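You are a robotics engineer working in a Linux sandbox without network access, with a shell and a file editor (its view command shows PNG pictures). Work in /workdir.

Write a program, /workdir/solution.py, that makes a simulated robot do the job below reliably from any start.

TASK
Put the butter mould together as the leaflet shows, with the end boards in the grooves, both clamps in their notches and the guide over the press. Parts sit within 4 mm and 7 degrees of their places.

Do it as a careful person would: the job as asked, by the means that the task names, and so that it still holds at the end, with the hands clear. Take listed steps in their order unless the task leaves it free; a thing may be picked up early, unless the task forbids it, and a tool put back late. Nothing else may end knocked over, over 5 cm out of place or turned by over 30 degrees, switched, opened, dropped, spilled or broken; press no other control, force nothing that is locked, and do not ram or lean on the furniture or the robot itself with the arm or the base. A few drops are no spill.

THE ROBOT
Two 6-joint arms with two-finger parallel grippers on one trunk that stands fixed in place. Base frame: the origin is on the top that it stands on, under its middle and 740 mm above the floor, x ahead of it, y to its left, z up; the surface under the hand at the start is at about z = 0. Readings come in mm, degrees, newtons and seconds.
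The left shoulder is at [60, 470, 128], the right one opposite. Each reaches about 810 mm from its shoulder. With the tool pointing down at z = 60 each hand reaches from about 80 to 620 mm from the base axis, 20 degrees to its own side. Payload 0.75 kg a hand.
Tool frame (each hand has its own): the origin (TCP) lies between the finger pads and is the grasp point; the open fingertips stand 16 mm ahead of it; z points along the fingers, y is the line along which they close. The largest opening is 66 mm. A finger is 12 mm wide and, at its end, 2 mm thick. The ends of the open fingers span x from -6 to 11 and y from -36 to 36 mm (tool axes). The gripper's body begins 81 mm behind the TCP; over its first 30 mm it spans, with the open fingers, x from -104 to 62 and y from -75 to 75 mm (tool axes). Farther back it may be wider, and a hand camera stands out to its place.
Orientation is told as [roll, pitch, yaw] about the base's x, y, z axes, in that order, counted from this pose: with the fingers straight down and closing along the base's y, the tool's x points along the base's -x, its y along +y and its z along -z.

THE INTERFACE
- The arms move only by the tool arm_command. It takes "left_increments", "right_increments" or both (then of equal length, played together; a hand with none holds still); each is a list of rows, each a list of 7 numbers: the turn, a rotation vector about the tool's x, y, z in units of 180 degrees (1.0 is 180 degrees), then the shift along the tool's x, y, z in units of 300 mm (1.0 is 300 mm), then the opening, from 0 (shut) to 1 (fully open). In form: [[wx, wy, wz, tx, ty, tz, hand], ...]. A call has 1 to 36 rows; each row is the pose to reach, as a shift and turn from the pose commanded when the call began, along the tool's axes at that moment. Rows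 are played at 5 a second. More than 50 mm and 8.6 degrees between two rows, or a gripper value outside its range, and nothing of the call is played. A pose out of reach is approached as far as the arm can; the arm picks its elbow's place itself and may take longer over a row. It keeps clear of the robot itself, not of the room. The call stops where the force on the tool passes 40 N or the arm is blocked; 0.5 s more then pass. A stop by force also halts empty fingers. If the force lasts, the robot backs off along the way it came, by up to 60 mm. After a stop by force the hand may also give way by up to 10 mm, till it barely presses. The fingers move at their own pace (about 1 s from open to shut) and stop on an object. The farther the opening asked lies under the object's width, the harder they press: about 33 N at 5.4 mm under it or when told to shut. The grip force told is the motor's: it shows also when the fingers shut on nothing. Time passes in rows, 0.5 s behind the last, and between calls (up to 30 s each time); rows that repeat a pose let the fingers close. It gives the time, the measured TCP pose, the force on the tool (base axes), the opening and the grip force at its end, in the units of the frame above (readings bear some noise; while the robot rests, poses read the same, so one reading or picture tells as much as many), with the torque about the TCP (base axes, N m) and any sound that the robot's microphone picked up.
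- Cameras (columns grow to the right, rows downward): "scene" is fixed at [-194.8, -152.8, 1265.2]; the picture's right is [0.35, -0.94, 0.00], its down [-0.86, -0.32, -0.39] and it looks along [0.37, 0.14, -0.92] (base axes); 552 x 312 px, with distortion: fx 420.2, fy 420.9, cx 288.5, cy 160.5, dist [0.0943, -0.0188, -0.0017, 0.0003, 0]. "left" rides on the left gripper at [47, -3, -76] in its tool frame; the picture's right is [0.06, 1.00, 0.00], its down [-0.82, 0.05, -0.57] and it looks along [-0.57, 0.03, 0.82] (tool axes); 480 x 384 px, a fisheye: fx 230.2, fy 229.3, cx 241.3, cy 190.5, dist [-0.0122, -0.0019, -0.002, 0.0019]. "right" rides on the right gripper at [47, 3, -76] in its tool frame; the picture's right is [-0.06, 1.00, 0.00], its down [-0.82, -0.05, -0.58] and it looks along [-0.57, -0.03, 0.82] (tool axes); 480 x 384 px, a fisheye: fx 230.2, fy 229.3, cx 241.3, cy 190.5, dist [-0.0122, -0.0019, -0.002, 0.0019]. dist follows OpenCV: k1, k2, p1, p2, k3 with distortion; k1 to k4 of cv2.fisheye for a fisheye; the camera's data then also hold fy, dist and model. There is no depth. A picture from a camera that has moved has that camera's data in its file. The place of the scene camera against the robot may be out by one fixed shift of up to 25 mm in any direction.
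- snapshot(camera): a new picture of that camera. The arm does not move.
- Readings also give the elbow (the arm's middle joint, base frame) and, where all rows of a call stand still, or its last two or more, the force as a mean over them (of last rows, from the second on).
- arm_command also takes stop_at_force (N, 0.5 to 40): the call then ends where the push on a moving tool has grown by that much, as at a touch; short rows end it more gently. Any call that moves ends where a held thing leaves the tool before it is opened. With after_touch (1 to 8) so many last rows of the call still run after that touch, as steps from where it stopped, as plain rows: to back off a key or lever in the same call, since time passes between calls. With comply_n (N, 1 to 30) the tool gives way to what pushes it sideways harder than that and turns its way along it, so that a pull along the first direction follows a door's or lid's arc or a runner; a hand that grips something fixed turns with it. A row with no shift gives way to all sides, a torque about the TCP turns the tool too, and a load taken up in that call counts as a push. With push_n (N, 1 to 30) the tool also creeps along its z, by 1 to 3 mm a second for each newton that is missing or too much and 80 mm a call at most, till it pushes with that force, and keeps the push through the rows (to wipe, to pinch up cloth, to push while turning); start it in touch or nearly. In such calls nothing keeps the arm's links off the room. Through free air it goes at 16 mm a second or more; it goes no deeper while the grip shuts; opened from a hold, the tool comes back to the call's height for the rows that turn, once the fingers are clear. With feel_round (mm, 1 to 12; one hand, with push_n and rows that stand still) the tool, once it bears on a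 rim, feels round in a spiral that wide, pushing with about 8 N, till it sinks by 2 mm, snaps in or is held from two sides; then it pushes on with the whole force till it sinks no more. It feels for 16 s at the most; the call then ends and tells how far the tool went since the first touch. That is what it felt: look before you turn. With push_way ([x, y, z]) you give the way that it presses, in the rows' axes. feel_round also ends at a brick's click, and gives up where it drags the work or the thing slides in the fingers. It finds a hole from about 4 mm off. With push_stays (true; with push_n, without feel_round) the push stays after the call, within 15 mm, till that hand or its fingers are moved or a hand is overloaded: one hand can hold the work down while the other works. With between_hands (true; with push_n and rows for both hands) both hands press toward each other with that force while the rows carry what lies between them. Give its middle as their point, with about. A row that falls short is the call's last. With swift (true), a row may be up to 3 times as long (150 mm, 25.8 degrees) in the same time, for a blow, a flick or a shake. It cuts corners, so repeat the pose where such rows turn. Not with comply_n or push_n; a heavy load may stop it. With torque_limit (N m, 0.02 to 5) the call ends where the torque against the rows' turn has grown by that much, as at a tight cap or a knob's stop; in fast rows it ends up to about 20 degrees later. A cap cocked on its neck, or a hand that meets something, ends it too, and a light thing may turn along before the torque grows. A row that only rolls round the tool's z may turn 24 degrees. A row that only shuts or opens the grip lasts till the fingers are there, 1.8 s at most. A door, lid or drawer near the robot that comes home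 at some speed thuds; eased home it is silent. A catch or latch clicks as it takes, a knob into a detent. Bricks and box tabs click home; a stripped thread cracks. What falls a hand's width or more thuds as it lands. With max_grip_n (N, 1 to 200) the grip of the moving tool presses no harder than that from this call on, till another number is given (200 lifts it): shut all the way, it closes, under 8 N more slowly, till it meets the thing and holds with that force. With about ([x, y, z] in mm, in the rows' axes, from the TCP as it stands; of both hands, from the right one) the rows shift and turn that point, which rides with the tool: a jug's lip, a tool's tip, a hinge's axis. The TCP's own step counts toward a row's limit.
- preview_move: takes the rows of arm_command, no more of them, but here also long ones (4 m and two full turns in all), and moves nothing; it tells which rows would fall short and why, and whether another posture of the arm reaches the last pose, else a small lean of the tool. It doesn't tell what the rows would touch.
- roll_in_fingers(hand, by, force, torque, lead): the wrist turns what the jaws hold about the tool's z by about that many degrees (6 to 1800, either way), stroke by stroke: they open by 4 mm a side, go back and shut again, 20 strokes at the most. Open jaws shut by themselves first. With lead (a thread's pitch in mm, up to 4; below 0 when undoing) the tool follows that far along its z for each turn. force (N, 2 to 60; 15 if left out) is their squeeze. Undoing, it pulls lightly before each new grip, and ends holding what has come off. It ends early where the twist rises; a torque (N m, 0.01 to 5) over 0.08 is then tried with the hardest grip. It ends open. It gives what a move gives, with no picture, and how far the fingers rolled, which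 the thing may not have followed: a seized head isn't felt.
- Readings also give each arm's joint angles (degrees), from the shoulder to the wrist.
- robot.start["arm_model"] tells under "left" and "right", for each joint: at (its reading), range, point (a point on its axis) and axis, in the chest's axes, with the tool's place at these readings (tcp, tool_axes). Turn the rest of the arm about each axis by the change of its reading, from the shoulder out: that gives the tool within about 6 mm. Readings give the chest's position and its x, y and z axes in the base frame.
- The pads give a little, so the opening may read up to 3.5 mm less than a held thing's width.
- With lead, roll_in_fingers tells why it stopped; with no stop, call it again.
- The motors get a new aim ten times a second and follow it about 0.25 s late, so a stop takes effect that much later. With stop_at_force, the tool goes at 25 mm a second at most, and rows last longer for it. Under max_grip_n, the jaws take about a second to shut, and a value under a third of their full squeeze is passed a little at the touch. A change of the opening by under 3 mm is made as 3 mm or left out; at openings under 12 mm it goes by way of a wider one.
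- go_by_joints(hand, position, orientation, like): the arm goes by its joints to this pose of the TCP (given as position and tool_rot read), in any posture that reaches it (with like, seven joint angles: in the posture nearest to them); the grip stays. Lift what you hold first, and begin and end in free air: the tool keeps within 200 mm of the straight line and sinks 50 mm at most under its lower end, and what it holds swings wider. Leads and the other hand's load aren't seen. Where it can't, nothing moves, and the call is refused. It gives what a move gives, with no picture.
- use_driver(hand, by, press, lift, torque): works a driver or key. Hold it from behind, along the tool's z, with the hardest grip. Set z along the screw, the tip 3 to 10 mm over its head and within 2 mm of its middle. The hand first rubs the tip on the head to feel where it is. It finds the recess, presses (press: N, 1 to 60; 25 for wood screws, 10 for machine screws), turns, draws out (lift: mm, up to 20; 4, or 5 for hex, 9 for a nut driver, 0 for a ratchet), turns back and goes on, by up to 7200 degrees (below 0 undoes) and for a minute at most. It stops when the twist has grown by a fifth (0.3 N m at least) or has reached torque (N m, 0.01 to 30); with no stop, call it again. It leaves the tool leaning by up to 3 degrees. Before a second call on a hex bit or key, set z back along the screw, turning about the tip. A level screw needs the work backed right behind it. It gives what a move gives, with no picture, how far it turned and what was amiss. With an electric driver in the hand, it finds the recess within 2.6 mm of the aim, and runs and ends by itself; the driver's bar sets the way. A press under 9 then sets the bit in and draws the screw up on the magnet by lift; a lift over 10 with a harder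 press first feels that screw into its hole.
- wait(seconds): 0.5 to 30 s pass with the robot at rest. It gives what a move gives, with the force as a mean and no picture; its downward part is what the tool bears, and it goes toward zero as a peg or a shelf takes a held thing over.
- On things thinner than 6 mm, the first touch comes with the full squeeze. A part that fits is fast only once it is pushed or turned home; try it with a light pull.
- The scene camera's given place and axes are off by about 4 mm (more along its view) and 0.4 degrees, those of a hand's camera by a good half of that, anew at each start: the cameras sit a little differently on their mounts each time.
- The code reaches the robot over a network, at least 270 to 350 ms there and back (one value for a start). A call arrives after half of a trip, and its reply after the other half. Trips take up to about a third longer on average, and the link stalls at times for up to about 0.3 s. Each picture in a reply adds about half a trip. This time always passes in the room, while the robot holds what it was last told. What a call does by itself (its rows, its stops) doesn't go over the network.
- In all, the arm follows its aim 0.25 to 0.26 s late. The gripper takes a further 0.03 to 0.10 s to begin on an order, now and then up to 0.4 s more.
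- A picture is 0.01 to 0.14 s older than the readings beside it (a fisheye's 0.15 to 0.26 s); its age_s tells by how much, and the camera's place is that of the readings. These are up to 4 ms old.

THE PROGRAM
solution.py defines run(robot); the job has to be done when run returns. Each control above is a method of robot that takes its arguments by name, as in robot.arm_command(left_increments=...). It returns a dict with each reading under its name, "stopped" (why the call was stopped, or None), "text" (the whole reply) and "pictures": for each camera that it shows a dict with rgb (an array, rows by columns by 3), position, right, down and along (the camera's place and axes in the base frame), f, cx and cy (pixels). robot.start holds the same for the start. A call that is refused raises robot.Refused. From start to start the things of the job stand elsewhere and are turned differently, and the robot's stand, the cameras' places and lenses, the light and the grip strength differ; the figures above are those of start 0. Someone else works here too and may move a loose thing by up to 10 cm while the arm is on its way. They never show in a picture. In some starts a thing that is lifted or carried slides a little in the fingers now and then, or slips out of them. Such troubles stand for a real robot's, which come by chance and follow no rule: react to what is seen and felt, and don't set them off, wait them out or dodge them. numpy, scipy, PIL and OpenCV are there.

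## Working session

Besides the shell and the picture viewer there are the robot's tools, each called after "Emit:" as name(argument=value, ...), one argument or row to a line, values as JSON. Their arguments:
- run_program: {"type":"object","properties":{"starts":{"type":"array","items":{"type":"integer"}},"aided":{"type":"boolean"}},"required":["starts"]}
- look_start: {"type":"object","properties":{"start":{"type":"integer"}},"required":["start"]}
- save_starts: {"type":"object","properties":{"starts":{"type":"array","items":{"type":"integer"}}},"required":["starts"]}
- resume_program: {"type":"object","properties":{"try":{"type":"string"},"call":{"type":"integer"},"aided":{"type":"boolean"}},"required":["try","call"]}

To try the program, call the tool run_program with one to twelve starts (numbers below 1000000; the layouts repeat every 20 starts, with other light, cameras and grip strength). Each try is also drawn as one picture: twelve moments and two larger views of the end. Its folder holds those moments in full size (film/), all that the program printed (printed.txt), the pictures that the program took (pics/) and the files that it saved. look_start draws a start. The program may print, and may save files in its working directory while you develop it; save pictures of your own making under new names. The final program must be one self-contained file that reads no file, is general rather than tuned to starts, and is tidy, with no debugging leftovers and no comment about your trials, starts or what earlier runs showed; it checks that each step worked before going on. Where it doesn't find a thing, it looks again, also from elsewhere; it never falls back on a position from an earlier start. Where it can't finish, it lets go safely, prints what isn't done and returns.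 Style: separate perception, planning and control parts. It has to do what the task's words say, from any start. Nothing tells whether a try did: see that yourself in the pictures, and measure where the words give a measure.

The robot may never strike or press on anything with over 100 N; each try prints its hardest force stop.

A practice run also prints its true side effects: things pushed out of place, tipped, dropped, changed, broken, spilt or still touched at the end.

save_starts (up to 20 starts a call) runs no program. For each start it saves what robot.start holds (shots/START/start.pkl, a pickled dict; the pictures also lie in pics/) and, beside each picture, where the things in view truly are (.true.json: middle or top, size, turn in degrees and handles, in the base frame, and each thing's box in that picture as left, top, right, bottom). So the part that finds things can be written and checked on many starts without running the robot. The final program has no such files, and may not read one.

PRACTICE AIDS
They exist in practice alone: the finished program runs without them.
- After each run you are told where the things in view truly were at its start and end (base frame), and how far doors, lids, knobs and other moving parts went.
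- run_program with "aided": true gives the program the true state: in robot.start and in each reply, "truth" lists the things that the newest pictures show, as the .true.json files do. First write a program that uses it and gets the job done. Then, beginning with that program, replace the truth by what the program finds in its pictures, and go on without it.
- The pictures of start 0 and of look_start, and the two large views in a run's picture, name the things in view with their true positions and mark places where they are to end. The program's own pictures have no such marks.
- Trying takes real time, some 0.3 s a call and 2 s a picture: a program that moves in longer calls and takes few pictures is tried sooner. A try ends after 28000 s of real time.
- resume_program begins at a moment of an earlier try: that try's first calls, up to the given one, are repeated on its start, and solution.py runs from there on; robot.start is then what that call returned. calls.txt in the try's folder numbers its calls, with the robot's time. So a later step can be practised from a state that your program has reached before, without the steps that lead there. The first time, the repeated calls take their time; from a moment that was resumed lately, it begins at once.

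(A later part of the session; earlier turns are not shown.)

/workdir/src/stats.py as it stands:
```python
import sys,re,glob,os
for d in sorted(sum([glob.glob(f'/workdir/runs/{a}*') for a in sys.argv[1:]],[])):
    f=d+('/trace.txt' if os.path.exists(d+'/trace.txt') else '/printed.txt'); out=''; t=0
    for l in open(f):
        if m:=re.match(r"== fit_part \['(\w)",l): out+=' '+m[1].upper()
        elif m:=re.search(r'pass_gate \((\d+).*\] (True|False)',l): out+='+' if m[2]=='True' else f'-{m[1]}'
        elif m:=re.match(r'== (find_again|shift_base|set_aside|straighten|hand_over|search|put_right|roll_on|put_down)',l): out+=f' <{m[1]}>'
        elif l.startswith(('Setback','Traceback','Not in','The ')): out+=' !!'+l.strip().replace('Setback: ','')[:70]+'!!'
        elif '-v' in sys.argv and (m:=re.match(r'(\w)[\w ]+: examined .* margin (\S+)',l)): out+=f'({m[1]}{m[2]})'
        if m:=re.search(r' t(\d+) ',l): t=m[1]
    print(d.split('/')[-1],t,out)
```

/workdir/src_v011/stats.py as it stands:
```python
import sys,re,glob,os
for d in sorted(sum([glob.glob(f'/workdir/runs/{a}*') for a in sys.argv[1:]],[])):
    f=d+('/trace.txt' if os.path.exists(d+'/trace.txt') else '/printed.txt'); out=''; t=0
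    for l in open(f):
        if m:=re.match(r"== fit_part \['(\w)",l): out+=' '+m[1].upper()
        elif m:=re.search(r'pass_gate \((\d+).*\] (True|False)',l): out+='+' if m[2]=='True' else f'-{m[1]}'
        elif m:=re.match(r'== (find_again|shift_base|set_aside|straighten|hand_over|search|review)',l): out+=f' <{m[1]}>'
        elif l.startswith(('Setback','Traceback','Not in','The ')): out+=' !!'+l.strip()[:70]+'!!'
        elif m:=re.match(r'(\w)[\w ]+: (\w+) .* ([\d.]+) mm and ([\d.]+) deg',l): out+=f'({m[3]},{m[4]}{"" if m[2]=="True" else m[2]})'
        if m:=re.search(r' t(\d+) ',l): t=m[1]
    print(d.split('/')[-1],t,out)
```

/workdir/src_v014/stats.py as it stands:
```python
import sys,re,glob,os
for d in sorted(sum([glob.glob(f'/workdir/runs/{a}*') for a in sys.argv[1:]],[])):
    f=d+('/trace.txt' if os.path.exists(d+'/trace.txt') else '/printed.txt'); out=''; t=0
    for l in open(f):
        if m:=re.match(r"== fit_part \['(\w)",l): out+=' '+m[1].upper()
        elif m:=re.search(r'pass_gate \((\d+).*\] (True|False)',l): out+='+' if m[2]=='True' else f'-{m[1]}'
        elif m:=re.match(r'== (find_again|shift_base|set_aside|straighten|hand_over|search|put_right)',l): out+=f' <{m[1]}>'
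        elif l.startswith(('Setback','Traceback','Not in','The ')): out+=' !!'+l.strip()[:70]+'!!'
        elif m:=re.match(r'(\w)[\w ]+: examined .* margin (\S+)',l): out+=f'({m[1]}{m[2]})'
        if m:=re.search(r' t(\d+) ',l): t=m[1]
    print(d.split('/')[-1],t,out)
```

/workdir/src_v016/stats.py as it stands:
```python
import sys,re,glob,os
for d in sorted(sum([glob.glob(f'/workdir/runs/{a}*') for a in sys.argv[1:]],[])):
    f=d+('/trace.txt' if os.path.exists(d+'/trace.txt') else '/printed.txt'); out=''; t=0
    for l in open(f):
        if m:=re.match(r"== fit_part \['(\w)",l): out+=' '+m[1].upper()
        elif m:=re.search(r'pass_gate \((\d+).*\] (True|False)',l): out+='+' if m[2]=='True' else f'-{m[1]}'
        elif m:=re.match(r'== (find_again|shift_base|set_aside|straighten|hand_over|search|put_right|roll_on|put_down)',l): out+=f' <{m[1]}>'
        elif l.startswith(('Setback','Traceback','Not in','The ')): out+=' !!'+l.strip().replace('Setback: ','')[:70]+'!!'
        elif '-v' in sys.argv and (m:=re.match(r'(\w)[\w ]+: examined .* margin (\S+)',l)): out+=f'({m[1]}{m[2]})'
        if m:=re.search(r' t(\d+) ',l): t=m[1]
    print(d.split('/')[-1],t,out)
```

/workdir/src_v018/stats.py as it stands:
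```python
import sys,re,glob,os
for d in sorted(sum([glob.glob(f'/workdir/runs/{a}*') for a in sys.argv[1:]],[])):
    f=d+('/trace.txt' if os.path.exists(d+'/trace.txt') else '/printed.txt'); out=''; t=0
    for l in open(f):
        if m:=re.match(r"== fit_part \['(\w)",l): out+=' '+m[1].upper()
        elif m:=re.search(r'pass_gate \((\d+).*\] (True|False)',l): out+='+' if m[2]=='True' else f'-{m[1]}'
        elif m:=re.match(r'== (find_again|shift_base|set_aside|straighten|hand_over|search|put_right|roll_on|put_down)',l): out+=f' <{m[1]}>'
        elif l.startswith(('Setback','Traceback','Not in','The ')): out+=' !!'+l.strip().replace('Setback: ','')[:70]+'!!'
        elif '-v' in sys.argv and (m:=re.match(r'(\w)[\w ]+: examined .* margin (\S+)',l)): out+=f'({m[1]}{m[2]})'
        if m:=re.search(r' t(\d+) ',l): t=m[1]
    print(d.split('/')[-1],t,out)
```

```bash
cd /workdir && ls && cat build.sh && wc -l src/p*.py && ls runs | tail -5
```

```text
build.sh
old
pics
runs
shots
solution.py
src
src_v010
src_v011
src_v014
src_v016
src_v018
start0
view
#!/bin/bash
cd /workdir; cat src/p[0-9]_*.py > solution.py; [ "$1" = final ] || cat src/wrap.py >> solution.py
[ "$1" = drop ] && { cat src/x_drop.py >> solution.py; echo "_SEED = ${2:-0}" >> solution.py; }
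python3 -c "import ast;ast.parse(open('solution.py').read())"; wc -l solution.py
    17 src/p0_head.py
   229 src/p1_geom.py
   176 src/p2_parts.py
   330 src/p3_fit.py
   169 src/p4_belief.py
   460 src/p5_eyes.py
   118 src/p6_arm.py
   425 src/p7_plan.py
   416 src/p8_hands.py
   210 src/p9_job.py
    14 src/plot.py
  2564 total
018_start73
018_start74
018_start76
018_start77
018_start78
```

```bash
cd /workdir && cat src/p9_job.py
```

```text
# ======================================================================================
# Planning: the job, step by step
# ======================================================================================

class Job:
    SETBACKS, REPEATS = 14, 4                      # the program gives up after so many, or so many of one kind

    def __init__(self, robot):
        self.hands = Hands(robot)
        self.belief, self.eyes, self.arms = self.hands.belief, self.hands.eyes, self.hands.arms

    def missing(self):
        return [seat for seat in SEATS if seat not in self.eyes.seated]

    def run(self):
        setbacks = []
        while len(setbacks) < self.SETBACKS and max(map(setbacks.count, setbacks), default=0) < self.REPEATS:
            try:
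                self.free_hands()
                self.assemble()
                break
            except Trouble as trouble:
                print("Setback:", trouble)
                setbacks.append(str(trouble))
        try:
            self.free_hands()
            for arm in self.arms.values():
                self.hands.park(arm)
        except Trouble as trouble:
            print("The hands can't be cleared:", trouble)
        print("Not in place: " + ", ".join(self.missing()) if self.missing() else "The mould is put together.")

    def assemble(self):
        self.survey()
        if self.eyes.seated:
            self.review(self.eyes.seated)
        else:
            self.settle_base()
        while self.missing():
            self.fit_part(kind_of(self.missing()[0]))
        self.review(SEATS)

    def free_hands(self):
        """After a setback: stand down what is still held, and lift the open fingers clear."""
        for arm in self.arms.values():
            name = self.hands.held_by(arm)
            if name and name != "base":
                arm.set_opening(0.0)
                if self.hands.still_holds(arm):
                    self.hands.put_down(arm)
                else:
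                    self.belief[name].frame = arm.tool @ self.hands.carried(arm)
                    self.eyes.lose(name)
            if arm.opening < FULL_OPENING or self.hands.held_by(arm):
                self.hands.let_go(arm)

    def survey(self):
        """Find the mat and every part: with the scene camera, and with the hands' what that doesn't show."""
        camera = self.hands.overview()
        if "mat" in self.belief.bodies:
            self.eyes.take_stock(camera)
        elif not any(self.eyes.find_mat(view) for view, _ in self.hands.views_of_table()):
            raise Trouble("the mat can't be found")
        lost = [name for name in NAMES if name not in self.belief.bodies]
        sighted = [name for name in lost if self.eyes.find(camera, name)]
        for name in lost:
            if name not in sighted or (name in self.eyes.stood and not self.hands.confirm(name)):
                self.hands.find_again(name)

    def settle_base(self):
        """See with both hands that the base stands firmly on the mat and in reach; if not, move it there."""
        belief, hands = self.belief, self.hands
        for side in ("right", "left", None, None, None, None, None):
            arms = [self.arms[side]] if side else None
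            seen = hands.inspect(belief["base"].middle + (30, 0, 0), 270.0, "base", arms=arms)
            if seen is not None and not seen.get("base"):
                hands.find_again("base")
            elif side != "right":
                if workable(belief, self.arms, belief["base"].frame, SEATS, (0, -18, 18)):
                    return
                self.move_base()
        raise Trouble("the base can't be brought to a good place")

    def move_base(self):
        """Bring the base to a workable place, or first take a part out of its way."""
        if plan_base_move(self.belief, self.arms):
            self.hands.shift_base(self.hands.approach("base", lambda: plan_base_move(self.belief, self.arms)))
            return
        clearing = plan_clearing(self.belief, self.arms)
        if clearing is None:
            raise Trouble("there is no room to move the base")
        self.set_aside(*clearing)

    def set_aside(self, name, keep_clear=()):
        """Put a part on a free place of the mat."""
        plan = self.hands.approach(name, lambda: plan_lifting(self.belief, self.arms.values(), name))
        self.hands.lift(name, plan)
        self.hands.put_down(plan.lifting.arm, keep_clear)

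    def plan_fitting(self, name):
        """How to bring a part to a free seat of its kind; None if there is no way."""
        belief, arms = self.belief, list(self.arms.values())
        goals = {seat: seat_frame(belief, seat, self.eyes.seated) for seat in self.missing() if kind_of(seat) == kind_of(name)}
        planners = [plan_direct] + [plan_handover] * (lean(belief[name].frame) > 15 and not self.lies_askew(name))
        plans = [planner(belief, arms, name, goals) for planner in planners]
        return max(filter(None, plans), key=lambda plan: lean(plan.putting.hold) - 20 * (plan.offer is not None), default=None)

    def choose_part(self, kind):
        """A part of this kind that can be fitted; if need be, things are first laid where there is more room."""
        names = [name for name in self.loose() if kind_of(name) == kind]
        names.sort(key=lambda name: name not in self.eyes.stood)
        for attempt in range(4):
            for name in names:
                if self.plan_fitting(name):
                    return name
            name = names[attempt % len(names)]
            if name in self.eyes.firm:
                self.make_room(name)
            else:
                self.hands.find_again(name)
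        raise Trouble(f"there is no way to take the {names[0]} to its seat")

    def loose(self):
        return [name for name in NAMES if name in self.belief.bodies and name not in ("mat", *self.eyes.group("base"))]

    def lies_askew(self, name):
        """A lying end board only just fits between the fingers, and has to lie flat for that."""
        return kind_of(name) == "end" and 7 < slope(self.belief[name]) < 45

    def make_room(self, name):
        """Push or lay a part where it is easier to take; if the fingers can't get at it, move one of its neighbours."""
        belief, body, arms = self.belief, self.belief[name], list(self.arms.values())
        if body.kind in ("side", "end") and slope(body) < 45:
            if (self.lies_askew(name) or not plan_lifting(belief, arms, name)) and plan_slide(belief, arms, name):
                return self.hands.slide(name, self.hands.approach(name, lambda: plan_slide(belief, arms, name)))
        gaps = {other: body.shape.gap(apply(inverse(body.frame) @ belief[other].frame, belief[other].shape.skin), 60.0)
                for other in self.loose()}
        for other in sorted(gaps, key=gaps.get):
            if gaps[other] < 45.0 and plan_lifting(belief, arms, other):
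                return self.set_aside(other, [shift(*body.middle[:2], MAT_TOP)])
        raise Trouble(f"the fingers can't get at the {name}")

    def fit_part(self, kind):
        """Take a part of this kind and put it into a free seat."""
        hands, seated, name = self.hands, self.eyes.seated, self.choose_part(kind)
        plan = hands.approach(name, lambda: self.plan_fitting(name))
        hands.lift(name, plan)

        def place():
            return seat_frame(self.belief, plan.seat, seated) @ plan.half

        arm = plan.putting.arm
        Insertion(hands, arm, place).run()
        hands.let_go(arm, HANDLING[kind].release)
        self.eyes.seat(name, plan.seat, place())
        arm.move(arm.raised(arm.tool, 15.0))
        self.review([plan.seat] + [other for other in seated if kind == "end" and kind_of(other) == "side"], arm)

    def views_of_mould(self, arm=None):
        """Pictures that show the mould: from where an arm is, then from over its middle and from beyond its ends."""
        hands = self.hands
        if arm and self.eyes.shows_mould(hands.look(arm, "base")):
            yield hands.camera
        for along in (0.0, 110.0, -110.0):
            verdict = hands.inspect(apply(self.belief["base"].frame, (along, 0, 70)), 175.0, "base")
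            if verdict is not None and self.eyes.shows_mould(verdict):
                yield hands.camera
            elif verdict is not None:
                hands.find_again("base")

    def review(self, seats, arm=None):
        """See that the parts sit right in these seats; put right the first one that doesn't."""
        clamped = all(kind_of(seat) != "clamp" for seat in self.missing())      # then the clamps tell how the sides sit
        doubtful = {seat: [] for seat in seats if not (clamped and kind_of(seat) == "side")}
        for camera in self.views_of_mould(arm):
            for seat, sightings in list(doubtful.items()):
                sightings += filter(None, [self.eyes.examine(camera, seat)])
                if sightings:
                    merits, share = sum(merits for merits, _ in sightings), max(share for _, share in sightings)
                    if share > Eyes.PRESENT and merits[0] > merits[1:].max() + Eyes.SURPRISE:
                        del doubtful[seat]
            if not doubtful:
                return
        for seat in (seat for seat in SEATS if len(doubtful.get(seat, ())) >= 2):
            merits, share = sum(merits for merits, _ in doubtful[seat]), max(share for _, share in doubtful[seat])
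            if share < Eyes.PRESENT or merits.max() > merits[0] + Eyes.SURPRISE * (5 if kind_of(seat) == "side" else 2):
                self.put_right(seat, ways_to_sit(kind_of(seat))[merits.argmax()] if share > Eyes.PRESENT else None)
                raise Trouble(f"the part in the seat {seat} didn't sit right")

    def put_right(self, seat, way):
        """Stand up a side that leans; otherwise take off what came after the part, so that it is fitted anew."""
        belief, seated = self.belief, self.eyes.seated
        name = seated[seat]
        if way is not None:
            belief.attach(name, belief["base"].frame @ SEATS[seat] @ way, "base", spread(1.0, 1.5))
            if kind_of(seat) == "side" and lean(way) > 12:
                upright = seat_frame(belief, seat, seated)
                self.hands.straighten(name, plan_straightening(self.arms.values(), upright), upright)
                return
        while seat in seated:
            _, part = seated.popitem()
            if part != name:
                self.set_aside(part)
        if way is None:
            self.eyes.lose(name)


def run(robot):
    Job(robot).run()
```

```bash
cd /workdir && cat src/wrap.py && ./build.sh
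```

```text
# ---- development wrapper
import pickle, time, traceback
_run = run
_KIND = {'butter mould base':'base','long mould side':'side','mould end board':'end','mould clamp':'clamp','butter press':'press','press guide':'guide','butter mould board':'mat'}
class _Log:
    def __init__(s, robot): s.r = robot; s.start = robot.start; s.log = [("start", {}, robot.start)]; s.Refused = robot.Refused; s.t = 0
    def __getattr__(s, k):
        def f(**kw):
            r = getattr(s.r, k)(**kw); s.log.append((k, kw, r)); s.t = r.get("time", s.t)
            if r.get("stopped") or "out of reach" in r.get("text", ""): print("   TEXT", r["text"][:400].replace("\n", " | "))
            return r
        return f
def _things(r):
    t = r.get('truth') or []
    return t['things'] if isinstance(t, dict) else t
def _truth(L, B, name):
    c = [t for t in _things(L.log[-1][2]) if _KIND.get(t['name']) == kind_of(name)]
    mat = [t for t in _things(L.start) if _KIND.get(t['name']) == 'mat']
    if not c or not mat or name not in B.bodies: return ''
    G = shift(*mat[0]['centre'][:2]) @ turn('z', wrap(mat[0]['yaw'] + 90, 180)) @ inverse(shift(*B['mat'].frame[:2, 3]) @ turn('z', heading(B['mat'].frame)))
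    p = apply(G @ B[name].frame, (0, 0, B[name].shape.high[2] / 2)); t = min(c, key=lambda t: np.linalg.norm(t['centre'] - p))
    return f"{p - t['centre']} {lean(B[name].frame):.1f}/{t['tilt']}"
def _trace(L):
    np.set_printoptions(precision=1, suppress=True, linewidth=200)
    look, follow, opening = Hands.look, Arm.follow, Arm.set_opening
    def tlook(self, arm, wanted=None):
        B = self.belief; before = inverse(B['mat'].frame) @ arm.tool; pre = (B.save(), set(self.eyes.firm), dict(self.eyes.seated), wanted, dict(self.eyes.last_told)); t0 = time.process_time()
        v = look(self, arm, wanted); L.views.append((len(L.log) - 1, B.save(), arm.width, pre)); h = ""
        for n in (wanted, self.held_by(arm)):
            if n: h += f" |{n} <{self.eyes.match.get(n,0):.2f}> {_truth(L, B, n)}"
        if arm.side in B.held:
            g = inverse(self.carried(arm)); h += f" hold {g[:3,3]} {Rotation.from_matrix((g@inverse(DOWN))[:3,:3]).as_euler('xyz',degrees=True)}"
        print(f"  #{len(L.log)-1} v{len(L.views)-1} t{L.t:.0f} {arm.side[0]} {time.process_time()-t0:.1f}s d{twist_between(before,inverse(B['mat'].frame)@arm.tool)[:3]}", " ".join(k.upper().replace(" ","") for k, x in v.items() if not x), h, flush=True)
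        return v
    def tfollow(self, path, touching=False):
        follow(self, path, touching); t = twist_between(self.mount.tool(path[-1]), self.tool); r = L.log[-1][2]
        print(f"    #{len(L.log)-1} {self.side[0]} n{len(path)}{'T' if touching else ''} at{self.tool[:3,3]} miss{t[:3]}{np.degrees(t[3:])} F{np.array(r[self.side+'_wrist_force'])} w{self.width}", flush=True)
    def topen(self, o):
        opening(self, o); print(f"    #{len(L.log)-1} opening {o:.0f} -> {self.width} f{L.log[-1][2][self.side+'_gripper_force']} at{self.tool[:3,3]}")
    Hands.look, Arm.follow, Arm.set_opening = tlook, tfollow, topen
    examine = Eyes.examine
    def texamine(self, camera, seat):
        r = examine(self, camera, seat); n = self.seated[seat]
        print(f"{n}: examined q{r[1] if r else 0:.2f} margin {r[0][0] - r[0][1:].max() if r else 0:.0f}"); return r
    Eyes.examine = texamine
    find = Eyes.find
    def tfind(self, camera, name, *a):
        t0 = time.process_time(); r = find(self, camera, name, *a); B = self.belief
        print(f"== find {name} {camera.name} #{len(L.log)-1} {r} {time.process_time()-t0:.0f}s", (f"q{self.match[name]:.2f} {apply(inverse(B['mat'].frame), B[name].middle)} lean {lean(B[name].frame):.0f} " + _truth(L, B, name)) if r else ""); return r
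    Eyes.find = tfind
    for cls, names in ((Job, "fit_part move_base set_aside put_right"), (Hands, "find_again shift_base straighten take put_down hand_over roll_on"), (Insertion, "pass_gate sink descend line_up")):
        for name in names.split():
            if hasattr(cls, name):
                def make(name, f, cls):
                    def g(self, *a, **k):
                        if cls is not Insertion: print("==", name, [x for x in a if isinstance(x, str)], flush=True)
                        r = f(self, *a, **k)
                        if cls is Insertion: o = self.offsets(); print("   --", name, a[:1], a[1][:2, 3] if len(a) > 1 else "", r, "off", o.mean(0), "ends", o[:2].mean(0), o[2:].mean(0), flush=True)
                        return r
                    return g
                setattr(cls, name, make(name, getattr(cls, name), cls))
import builtins, sys
_out = open("trace.txt", "w") if "/workdir/src" not in sys.path else sys.stdout
def print(*a, **k):
    k.pop("flush", 0); builtins.print(*a, file=_out, flush=True)
    if isinstance(a[0], str) and a[0].startswith(("Setback", "The ", "Not in")): builtins.print(*a)
def run(robot):
    L = _Log(robot); L.views = []; _trace(L)
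    try:
        _run(L)
    except Exception:
        traceback.print_exc(file=sys.stdout); print(traceback.format_exc())
    finally:
        if type(robot).__name__ != "Replay": pickle.dump((L.log, L.views), open("log.pkl", "wb"))
2626 solution.py
```

```bash
cd /workdir && sed -i 's/"find_again shift_base straighten take put_down hand_over roll_on"/"find_again shift_base straighten take put_down hand_over roll_on slide confirm"/' src/wrap.py && ./build.sh
```

```text
2626 solution.py
```

Emit:
run_program(
  starts=[100,101,102,103,104,105,106,107,108,109,110,111],
)

```text
start 100: the program ran to its end; ended at 722 s after 308 calls; force stops 0; side effects: none; picture: runs/019_start100/film.png
truly, at the start (base frame, mm): butter mould base middle [219.0, -3.0, 22.0], turned -10.0 degrees; long mould side middle [264.0, 174.0, 48.0], turned -180.0 degrees; mould end board middle [221.0, -162.0, 44.0], turned -90.0 degrees; mould clamp middle [263.0, -311.0, 19.0], turned -115.0 degrees; long mould side middle [263.0, 249.0, 48.0], turned 0.0 degrees; mould end board middle [221.0, -227.0, 44.0], turned -90.0 degrees; mould clamp middle [362.0, -294.0, 25.0], turned 21.0 degrees; butter press middle [400.0, 242.0, 61.0], turned -89.0 degrees; press guide middle [433.0, 92.0, 25.0], turned 180.0 degrees; butter mould board middle [320.0, 9.0, 12.0], turned -90.0 degrees; butter mould leaflet middle [650.0, -80.0, 133.0], turned -94.0 degrees
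truly, at the end (base frame, mm): butter mould base middle [243.0, -3.0, 22.0], turned -1.0 degrees; long mould side middle [243.0, 40.0, 62.0], turned 179.0 degrees; mould end board middle [181.0, -3.0, 66.0], turned -1.0 degrees; mould clamp middle [319.0, -4.0, 91.0], turned 179.0 degrees; long mould side middle [241.0, -45.0, 62.0], turned -1.0 degrees; mould end board middle [302.0, -5.0, 67.0], turned 179.0 degrees; mould clamp middle [165.0, -2.0, 89.0], turned -1.0 degrees; butter press middle [241.0, -3.0, 84.0], turned -1.0 degrees; press guide middle [242.0, -3.0, 101.0], turned 179.0 degrees
The mould is put together.

start 101: the program ran to its end; ended at 788 s after 331 calls; force stops 0; side effects: none; picture: runs/019_start101/film.png
truly, at the start (base frame, mm): butter mould base middle [249.0, 5.0, 23.0], turned -86.0 degrees; long mould side middle [249.0, 170.0, 48.0], turned -176.0 degrees; mould end board middle [225.0, -167.0, 44.0], turned -86.0 degrees; mould clamp middle [330.0, -293.0, 19.0], turned -86.0 degrees; long mould side middle [244.0, 245.0, 48.0], turned 4.0 degrees; mould end board middle [229.0, -232.0, 44.0], turned -86.0 degrees; mould clamp middle [423.0, -231.0, 25.0], turned 12.0 degrees; butter press middle [285.0, 337.0, 55.0], turned 76.0 degrees; press guide middle [410.0, -43.0, 25.0], turned -105.0 degrees; butter mould board middle [314.0, 9.0, 12.0], turned -86.0 degrees; butter mould leaflet middle [631.0, -93.0, 133.0], turned -91.0 degrees
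truly, at the end (base frame, mm): butter mould base middle [242.0, -1.0, 23.0], turned -73.0 degrees; long mould side middle [282.0, 11.0, 63.0], turned 108.0 degrees; mould end board middle [259.0, -59.0, 68.0], turned -73.0 degrees; mould clamp middle [265.0, -75.0, 91.0], turned -73.0 degrees; long mould side middle [201.0, -13.0, 63.0], turned -73.0 degrees; mould end board middle [223.0, 57.0, 68.0], turned 107.0 degrees; mould clamp middle [219.0, 72.0, 91.0], turned 107.0 degrees; butter press middle [242.0, -1.0, 85.0], turned -73.0 degrees; press guide middle [242.0, -1.0, 102.0], turned -73.0 degrees
The mould is put together.

start 102: the program ran to its end; ended at 777 s after 330 calls; force stops 0; side effects: none; picture: runs/019_start102/film.png
truly, at the start (base frame, mm): butter mould base middle [218.0, 3.0, 23.0], turned 35.0 degrees; long mould side middle [268.0, 161.0, 48.0], turned 174.0 degrees; mould end board middle [189.0, -167.0, 44.0], turned -96.0 degrees; mould clamp middle [289.0, -314.0, 19.0], turned 112.0 degrees; long mould side middle [275.0, 236.0, 48.0], turned -6.0 degrees; mould end board middle [183.0, -232.0, 44.0], turned -96.0 degrees; mould clamp middle [387.0, -306.0, 25.0], turned -13.0 degrees; butter press middle [416.0, 147.0, 61.0], turned 91.0 degrees; press guide middle [409.0, -15.0, 25.0], turned 167.0 degrees; butter mould board middle [306.0, -8.0, 12.0], turned -96.0 degrees; butter mould leaflet middle [648.0, -110.0, 133.0], turned -85.0 degrees
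truly, at the end (base frame, mm): butter mould base middle [243.0, -11.0, 23.0], turned 35.0 degrees; long mould side middle [218.0, 23.0, 63.0], turned -145.0 degrees; mould end board middle [193.0, -45.0, 68.0], turned 35.0 degrees; mould clamp middle [305.0, 33.0, 91.0], turned 35.0 degrees; long mould side middle [267.0, -46.0, 63.0], turned 35.0 degrees; mould end board middle [292.0, 24.0, 68.0], turned -145.0 degrees; mould clamp middle [180.0, -56.0, 91.0], turned 35.0 degrees; butter press middle [242.0, -10.0, 85.0], turned 35.0 degrees; press guide middle [244.0, -10.0, 102.0], turned -145.0 degrees
The mould is put together.

start 103: the program ran to its end; ended at 785 s after 332 calls; force stops 0; side effects: none; picture: runs/019_start103/film.png
truly, at the start (base frame, mm): butter mould base middle [217.0, 11.0, 22.0], turned 90.0 degrees; long mould side middle [295.0, 159.0, 48.0], turned 178.0 degrees; mould end board middle [241.0, -175.0, 44.0], turned -92.0 degrees; mould clamp middle [405.0, -196.0, 30.0], turned 117.0 degrees; long mould side middle [297.0, 234.0, 48.0], turned -2.0 degrees; mould end board middle [240.0, -240.0, 44.0], turned -92.0 degrees; mould clamp middle [403.0, -307.0, 19.0], turned -91.0 degrees; butter press middle [463.0, 200.0, 61.0], turned 93.0 degrees; press guide middle [440.0, 22.0, 25.0], turned 43.0 degrees; butter mould board middle [346.0, -7.0, 12.0], turned -92.0 degrees; butter mould leaflet middle [654.0, 20.0, 133.0], turned -96.0 degrees
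truly, at the end (base frame, mm): butter mould base middle [252.0, -13.0, 23.0], turned 100.0 degrees; long mould side middle [293.0, -7.0, 63.0], turned 101.0 degrees; mould end board middle [263.0, -74.0, 68.0], turned -80.0 degrees; mould clamp middle [266.0, -90.0, 91.0], turned 100.0 degrees; long mould side middle [211.0, -22.0, 63.0], turned -80.0 degrees; mould end board middle [241.0, 45.0, 68.0], turned 100.0 degrees; mould clamp middle [238.0, 61.0, 91.0], turned -80.0 degrees; butter press middle [252.0, -13.0, 85.0], turned 100.0 degrees; press guide middle [252.0, -12.0, 102.0], turned 100.0 degrees
The mould is put together.

start 104: the program ran to its end; ended at 734 s after 323 calls; force stops 0; side effects: none; picture: runs/019_start104/film.png
truly, at the start (base frame, mm): butter mould base middle [196.0, 52.0, 21.0], turned 150.0 degrees; long mould side middle [286.0, 186.0, 48.0], turned -180.0 degrees; mould end board middle [244.0, -149.0, 44.0], turned -90.0 degrees; mould clamp middle [494.0, -148.0, 30.0], turned -178.0 degrees; long mould side middle [285.0, 261.0, 48.0], turned 0.0 degrees; mould end board middle [244.0, -214.0, 44.0], turned -90.0 degrees; mould clamp middle [434.0, -170.0, 30.0], turned -3.0 degrees; butter press middle [451.0, 207.0, 61.0], turned -86.0 degrees; press guide middle [426.0, -1.0, 25.0], turned 159.0 degrees; butter mould board middle [342.0, 21.0, 12.0], turned -90.0 degrees; butter mould leaflet middle [634.0, -25.0, 133.0], turned -88.0 degrees
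truly, at the end (base frame, mm): butter mould base middle [271.0, 41.0, 23.0], turned 172.0 degrees; long mould side middle [277.0, 83.0, 63.0], turned 172.0 degrees; mould end board middle [211.0, 49.0, 68.0], turned -8.0 degrees; mould clamp middle [195.0, 52.0, 91.0], turned 171.0 degrees; long mould side middle [264.0, -1.0, 63.0], turned -8.0 degrees; mould end board middle [330.0, 31.0, 68.0], turned -9.0 degrees; mould clamp middle [347.0, 30.0, 91.0], turned 172.0 degrees; butter press middle [271.0, 41.0, 85.0], turned -9.0 degrees; press guide middle [270.0, 41.0, 102.0], turned 172.0 degrees
The mould is put together.

start 105: the program ran to its end; ended at 725 s after 305 calls; force stops 0; side effects: none; picture: runs/019_start105/film.png
truly, at the start (base frame, mm): butter mould base middle [198.0, -66.0, 22.0], turned 164.0 degrees; long mould side middle [262.0, 135.0, 48.0], turned -178.0 degrees; mould end board middle [230.0, -201.0, 44.0], turned -88.0 degrees; mould clamp middle [317.0, -327.0, 25.0], turned 175.0 degrees; long mould side middle [260.0, 210.0, 48.0], turned 2.0 degrees; mould end board middle [232.0, -266.0, 44.0], turned -88.0 degrees; mould clamp middle [397.0, -247.0, 30.0], turned 141.0 degrees; butter press middle [427.0, 161.0, 61.0], turned -84.0 degrees; press guide middle [417.0, 24.0, 25.0], turned -162.0 degrees; butter mould board middle [323.0, -28.0, 12.0], turned -88.0 degrees; butter mould leaflet middle [665.0, -30.0, 133.0], turned -103.0 degrees
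truly, at the end (base frame, mm): butter mould base middle [259.0, -49.0, 23.0], turned 154.0 degrees; long mould side middle [277.0, -11.0, 63.0], turned 154.0 degrees; mould end board middle [312.0, -75.0, 68.0], turned -26.0 degrees; mould clamp middle [328.0, -82.0, 91.0], turned 154.0 degrees; long mould side middle [240.0, -87.0, 63.0], turned -26.0 degrees; mould end board middle [204.0, -23.0, 68.0], turned 154.0 degrees; mould clamp middle [190.0, -16.0, 91.0], turned 154.0 degrees; butter press middle [257.0, -50.0, 85.0], turned -26.0 degrees; press guide middle [258.0, -49.0, 102.0], turned 154.0 degrees
The mould is put together.

start 106: the program ran to its end; ended at 767 s after 325 calls; force stops 0; side effects: none; picture: runs/019_start106/film.png
truly, at the start (base frame, mm): butter mould base middle [199.0, -48.0, 21.0], turned -176.0 degrees; long mould side middle [290.0, 160.0, 48.0], turned 180.0 degrees; mould end board middle [245.0, -175.0, 44.0], turned -90.0 degrees; mould clamp middle [253.0, -333.0, 19.0], turned 45.0 degrees; long mould side middle [290.0, 235.0, 48.0], turned 0.0 degrees; mould end board middle [245.0, -240.0, 44.0], turned -90.0 degrees; mould clamp middle [399.0, -265.0, 25.0], turned 120.0 degrees; butter press middle [330.0, 328.0, 50.0], turned 19.0 degrees; press guide middle [406.0, -62.0, 25.0], turned -140.0 degrees; butter mould board middle [345.0, -5.0, 12.0], turned -90.0 degrees; butter mould leaflet middle [657.0, 91.0, 133.0], turned -83.0 degrees
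truly, at the end (base frame, mm): butter mould base middle [266.0, -28.0, 23.0], turned 105.0 degrees; long mould side middle [307.0, -18.0, 63.0], turned 105.0 degrees; mould end board middle [281.0, -87.0, 68.0], turned -75.0 degrees; mould clamp middle [286.0, -104.0, 91.0], turned 106.0 degrees; long mould side middle [226.0, -40.0, 63.0], turned -75.0 degrees; mould end board middle [250.0, 29.0, 68.0], turned -75.0 degrees; mould clamp middle [246.0, 46.0, 91.0], turned 105.0 degrees; butter press middle [266.0, -29.0, 85.0], turned -75.0 degrees; press guide middle [266.0, -28.0, 102.0], turned 105.0 degrees
The mould is put together.

start 107: the program ran to its end; ended at 798 s after 327 calls; force stops 0; side effects: none; picture: runs/019_start107/film.png
truly, at the start (base frame, mm): butter mould base middle [198.0, 8.0, 23.0], turned -121.0 degrees; long mould side middle [290.0, 160.0, 48.0], turned 180.0 degrees; mould end board middle [245.0, -175.0, 44.0], turned -90.0 degrees; mould clamp middle [359.0, -307.0, 25.0], turned -27.0 degrees; long mould side middle [290.0, 235.0, 48.0], turned 0.0 degrees; mould end board middle [245.0, -240.0, 44.0], turned -90.0 degrees; mould clamp middle [487.0, -194.0, 30.0], turned 168.0 degrees; butter press middle [347.0, 320.0, 50.0], turned -3.0 degrees; press guide middle [431.0, -50.0, 25.0], turned 156.0 degrees; butter mould board middle [345.0, -5.0, 12.0], turned -90.0 degrees; butter mould leaflet middle [640.0, -1.0, 133.0], turned -91.0 degrees
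truly, at the end (base frame, mm): butter mould base middle [246.0, -25.0, 23.0], turned -92.0 degrees; long mould side middle [204.0, -24.0, 63.0], turned -92.0 degrees; mould end board middle [244.0, -86.0, 68.0], turned -92.0 degrees; mould clamp middle [243.0, -102.0, 91.0], turned -92.0 degrees; long mould side middle [288.0, -26.0, 63.0], turned 88.0 degrees; mould end board middle [247.0, 35.0, 68.0], turned 88.0 degrees; mould clamp middle [247.0, 52.0, 91.0], turned 88.0 degrees; butter press middle [247.0, -26.0, 85.0], turned -92.0 degrees; press guide middle [246.0, -25.0, 102.0], turned 89.0 degrees
The mould is put together.

start 108: the program ran to its end; ended at 770 s after 322 calls; force stops 0; side effects: none; picture: runs/019_start108/film.png
truly, at the start (base frame, mm): butter mould base middle [239.0, 3.0, 22.0], turned 9.0 degrees; long mould side middle [281.0, 161.0, 48.0], turned -178.0 degrees; mould end board middle [248.0, -175.0, 44.0], turned -88.0 degrees; mould clamp middle [393.0, -308.0, 25.0], turned -176.0 degrees; long mould side middle [278.0, 236.0, 48.0], turned 2.0 degrees; mould end board middle [251.0, -240.0, 44.0], turned -88.0 degrees; mould clamp middle [225.0, -327.0, 25.0], turned 154.0 degrees; butter press middle [258.0, 322.0, 56.0], turned 77.0 degrees; press guide middle [440.0, -19.0, 25.0], turned 149.0 degrees; butter mould board middle [342.0, -1.0, 12.0], turned -88.0 degrees; butter mould leaflet middle [651.0, 65.0, 133.0], turned -93.0 degrees
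truly, at the end (base frame, mm): butter mould base middle [264.0, 23.0, 22.0], turned -1.0 degrees; long mould side middle [264.0, 65.0, 62.0], turned 179.0 degrees; mould end board middle [203.0, 24.0, 66.0], turned -1.0 degrees; mould clamp middle [340.0, 22.0, 91.0], turned -1.0 degrees; long mould side middle [263.0, -19.0, 62.0], turned -1.0 degrees; mould end board middle [323.0, 22.0, 67.0], turned -1.0 degrees; mould clamp middle [186.0, 24.0, 89.0], turned -1.0 degrees; butter press middle [263.0, 23.0, 84.0], turned 179.0 degrees; press guide middle [264.0, 22.0, 101.0], turned 179.0 degrees
The mould is put together.

start 109: the program ran to its end; ended at 768 s after 327 calls; force stops 0; side effects: none; picture: runs/019_start109/film.png
truly, at the start (base frame, mm): butter mould base middle [201.0, -13.0, 21.0], turned -157.0 degrees; long mould side middle [294.0, 162.0, 48.0], turned 178.0 degrees; mould end board middle [239.0, -171.0, 44.0], turned -92.0 degrees; mould clamp middle [433.0, -121.0, 30.0], turned 62.0 degrees; long mould side middle [296.0, 237.0, 48.0], turned -2.0 degrees; mould end board middle [237.0, -236.0, 44.0], turned -92.0 degrees; mould clamp middle [248.0, -316.0, 25.0], turned -155.0 degrees; butter press middle [265.0, 322.0, 56.0], turned -104.0 degrees; press guide middle [435.0, 59.0, 25.0], turned -139.0 degrees; butter mould board middle [344.0, -4.0, 12.0], turned -92.0 degrees; butter mould leaflet middle [663.0, 55.0, 133.0], turned -91.0 degrees
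truly, at the end (base frame, mm): butter mould base middle [275.0, -12.0, 23.0], turned -169.0 degrees; long mould side middle [267.0, 29.0, 63.0], turned -170.0 degrees; mould end board middle [216.0, -23.0, 68.0], turned 11.0 degrees; mould clamp middle [351.0, 2.0, 91.0], turned 11.0 degrees; long mould side middle [283.0, -53.0, 63.0], turned 10.0 degrees; mould end board middle [334.0, -2.0, 68.0], turned -169.0 degrees; mould clamp middle [199.0, -25.0, 91.0], turned 11.0 degrees; butter press middle [275.0, -12.0, 85.0], turned 11.0 degrees; press guide middle [275.0, -13.0, 102.0], turned -170.0 degrees
Setback: the left arm was stopped: stopped in row 7 (left hand): the held thing left the tool; the commanded pose is now the measured one
The mould is put together.

start 110: the program ran to its end; ended at 770 s after 319 calls; force stops 0; side effects: none; picture: runs/019_start110/film.png
truly, at the start (base frame, mm): butter mould base middle [233.0, -15.0, 22.0], turned 22.0 degrees; long mould side middle [289.0, 154.0, 48.0], turned 178.0 degrees; mould end board middle [231.0, -179.0, 44.0], turned -92.0 degrees; mould clamp middle [304.0, -335.0, 7.0], turned -135.0 degrees; long mould side middle [292.0, 229.0, 48.0], turned -2.0 degrees; mould end board middle [229.0, -244.0, 44.0], turned -92.0 degrees; mould clamp middle [431.0, -304.0, 25.0], turned -144.0 degrees; butter press middle [455.0, 168.0, 61.0], turned -88.0 degrees; press guide middle [441.0, 56.0, 25.0], turned 78.0 degrees; butter mould board middle [338.0, -13.0, 12.0], turned -92.0 degrees; butter mould leaflet middle [650.0, 66.0, 133.0], turned -95.0 degrees
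truly, at the end (base frame, mm): butter mould base middle [270.0, -5.0, 23.0], turned 22.0 degrees; long mould side middle [255.0, 34.0, 63.0], turned -159.0 degrees; mould end board middle [214.0, -27.0, 68.0], turned 22.0 degrees; mould clamp middle [199.0, -34.0, 91.0], turned 21.0 degrees; long mould side middle [286.0, -45.0, 63.0], turned 22.0 degrees; mould end board middle [326.0, 17.0, 68.0], turned -158.0 degrees; mould clamp middle [342.0, 22.0, 91.0], turned -159.0 degrees; butter press middle [270.0, -6.0, 85.0], turned -158.0 degrees; press guide middle [270.0, -5.0, 102.0], turned 22.0 degrees
The mould is put together.

start 111: the program ran to its end; ended at 809 s after 346 calls; force stops 0; side effects: none; picture: runs/019_start111/film.png
truly, at the start (base frame, mm): butter mould base middle [195.0, -73.0, 21.0], turned -10.0 degrees; long mould side middle [294.0, 157.0, 48.0], turned 179.0 degrees; mould end board middle [242.0, -177.0, 44.0], turned -91.0 degrees; mould clamp middle [229.0, 57.0, 25.0], turned -108.0 degrees; long mould side middle [296.0, 232.0, 48.0], turned -1.0 degrees; mould end board middle [241.0, -242.0, 44.0], turned -91.0 degrees; mould clamp middle [462.0, -150.0, 30.0], turned -179.0 degrees; butter press middle [440.0, 177.0, 61.0], turned -81.0 degrees; press guide middle [396.0, -2.0, 25.0], turned -30.0 degrees; butter mould board middle [346.0, -9.0, 12.0], turned -91.0 degrees; butter mould leaflet middle [660.0, -20.0, 133.0], turned -101.0 degrees
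truly, at the end (base frame, mm): butter mould base middle [279.0, -56.0, 23.0], turned -21.0 degrees; long mould side middle [293.0, -16.0, 63.0], turned 159.0 degrees; mould end board middle [222.0, -35.0, 68.0], turned -21.0 degrees; mould clamp middle [206.0, -29.0, 91.0], turned -21.0 degrees; long mould side middle [264.0, -95.0, 63.0], turned -20.0 degrees; mould end board middle [335.0, -77.0, 68.0], turned -20.0 degrees; mould clamp middle [350.0, -83.0, 91.0], turned 159.0 degrees; butter press middle [279.0, -54.0, 85.0], turned -21.0 degrees; press guide middle [278.0, -55.0, 102.0], turned -20.0 degrees
The mould is put together.
```

```bash
cd /workdir && ls runs/019_start100 && cat runs/019_start100/printed.txt | head && python3 src/stats.py 019 2>&1 | tail -40; ls src
```

```text
calls.txt
film
film.png
log.pkl
pics
printed.txt
solution.py
trace.txt
The mould is put together.
019_start100 712  <find_again> <shift_base> S+ S+ E+ E+ C++ C++ P+ G++ !!The mould is put together.!!
019_start101 780  <shift_base> S+ S+ E+ E+ C++ C++ P+ G++ !!The mould is put together.!!
019_start102 769  <shift_base> S+ S+ E+ E+ C++ C <find_again>++ P+ G++ !!The mould is put together.!!
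019_start103 776  <shift_base> S+ S+ E+ E+ C++ C++ P+ G++ !!The mould is put together.!!
019_start104 725  <shift_base> <shift_base> S+ S+ E+ E+ C++ C++ P+ G++ !!The mould is put together.!!
019_start105 716  <shift_base> S+ S+ E+ E+ C++ C++ P+ G++ !!The mould is put together.!!
019_start106 760  <shift_base> S+ S+ E+ E+ C++ C++ P+ G++ !!The mould is put together.!!
019_start107 791  <shift_base> S+ S+ E+ E+ C++ C++ P+ G++ !!The mould is put together.!!
019_start108 760  <shift_base> S+ S+ E+ E+ C++ C+-8-8+ P+ G++ !!The mould is put together.!!
019_start109 759  <shift_base> !!the left arm was stopped: stopped in row 7 (left hand): the held thing!! <shift_base> S+ S+ E+ E+ C++ C++ P+ G++ !!The mould is put together.!!
019_start110 762  <shift_base> S+ S+ E+ E+ C <hand_over>++ C++ P+ G++ !!The mould is put together.!!
019_start111 802  <set_aside> <put_down> <shift_base> S+ S+ E+ E+ C++ C++ P+ G++ !!The mould is put together.!!
an4.py
bundle.py
dev.py
ed.py
explore2.py
explore3.py
explore_lib.py
fingerfit.py
fit0.py
joints.py
kin0.py
kinfit.py
ortho.py
p0_head.py
p1_geom.py
p2_parts.py
p3_fit.py
p4_belief.py
p5_eyes.py
p6_arm.py
p7_plan.py
p8_hands.py
p9_job.py
plot.py
replay.py
shapes0.py
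slips.py
stats.py
t1.py
t_cand.py
t_cand2.py
t_cl.py
t_exam.py
t_fall.py
t_find.py
t_first.py
t_fric.py
t_hist.py
t_last.py
t_mat.py
t_plan.py
t_plan2.py
t_plan3.py
t_sc.py
t_slide.py
t_told.py
t_tone.py
t_zoom.py
viewer.py
wrap.py
x_drop.py
```

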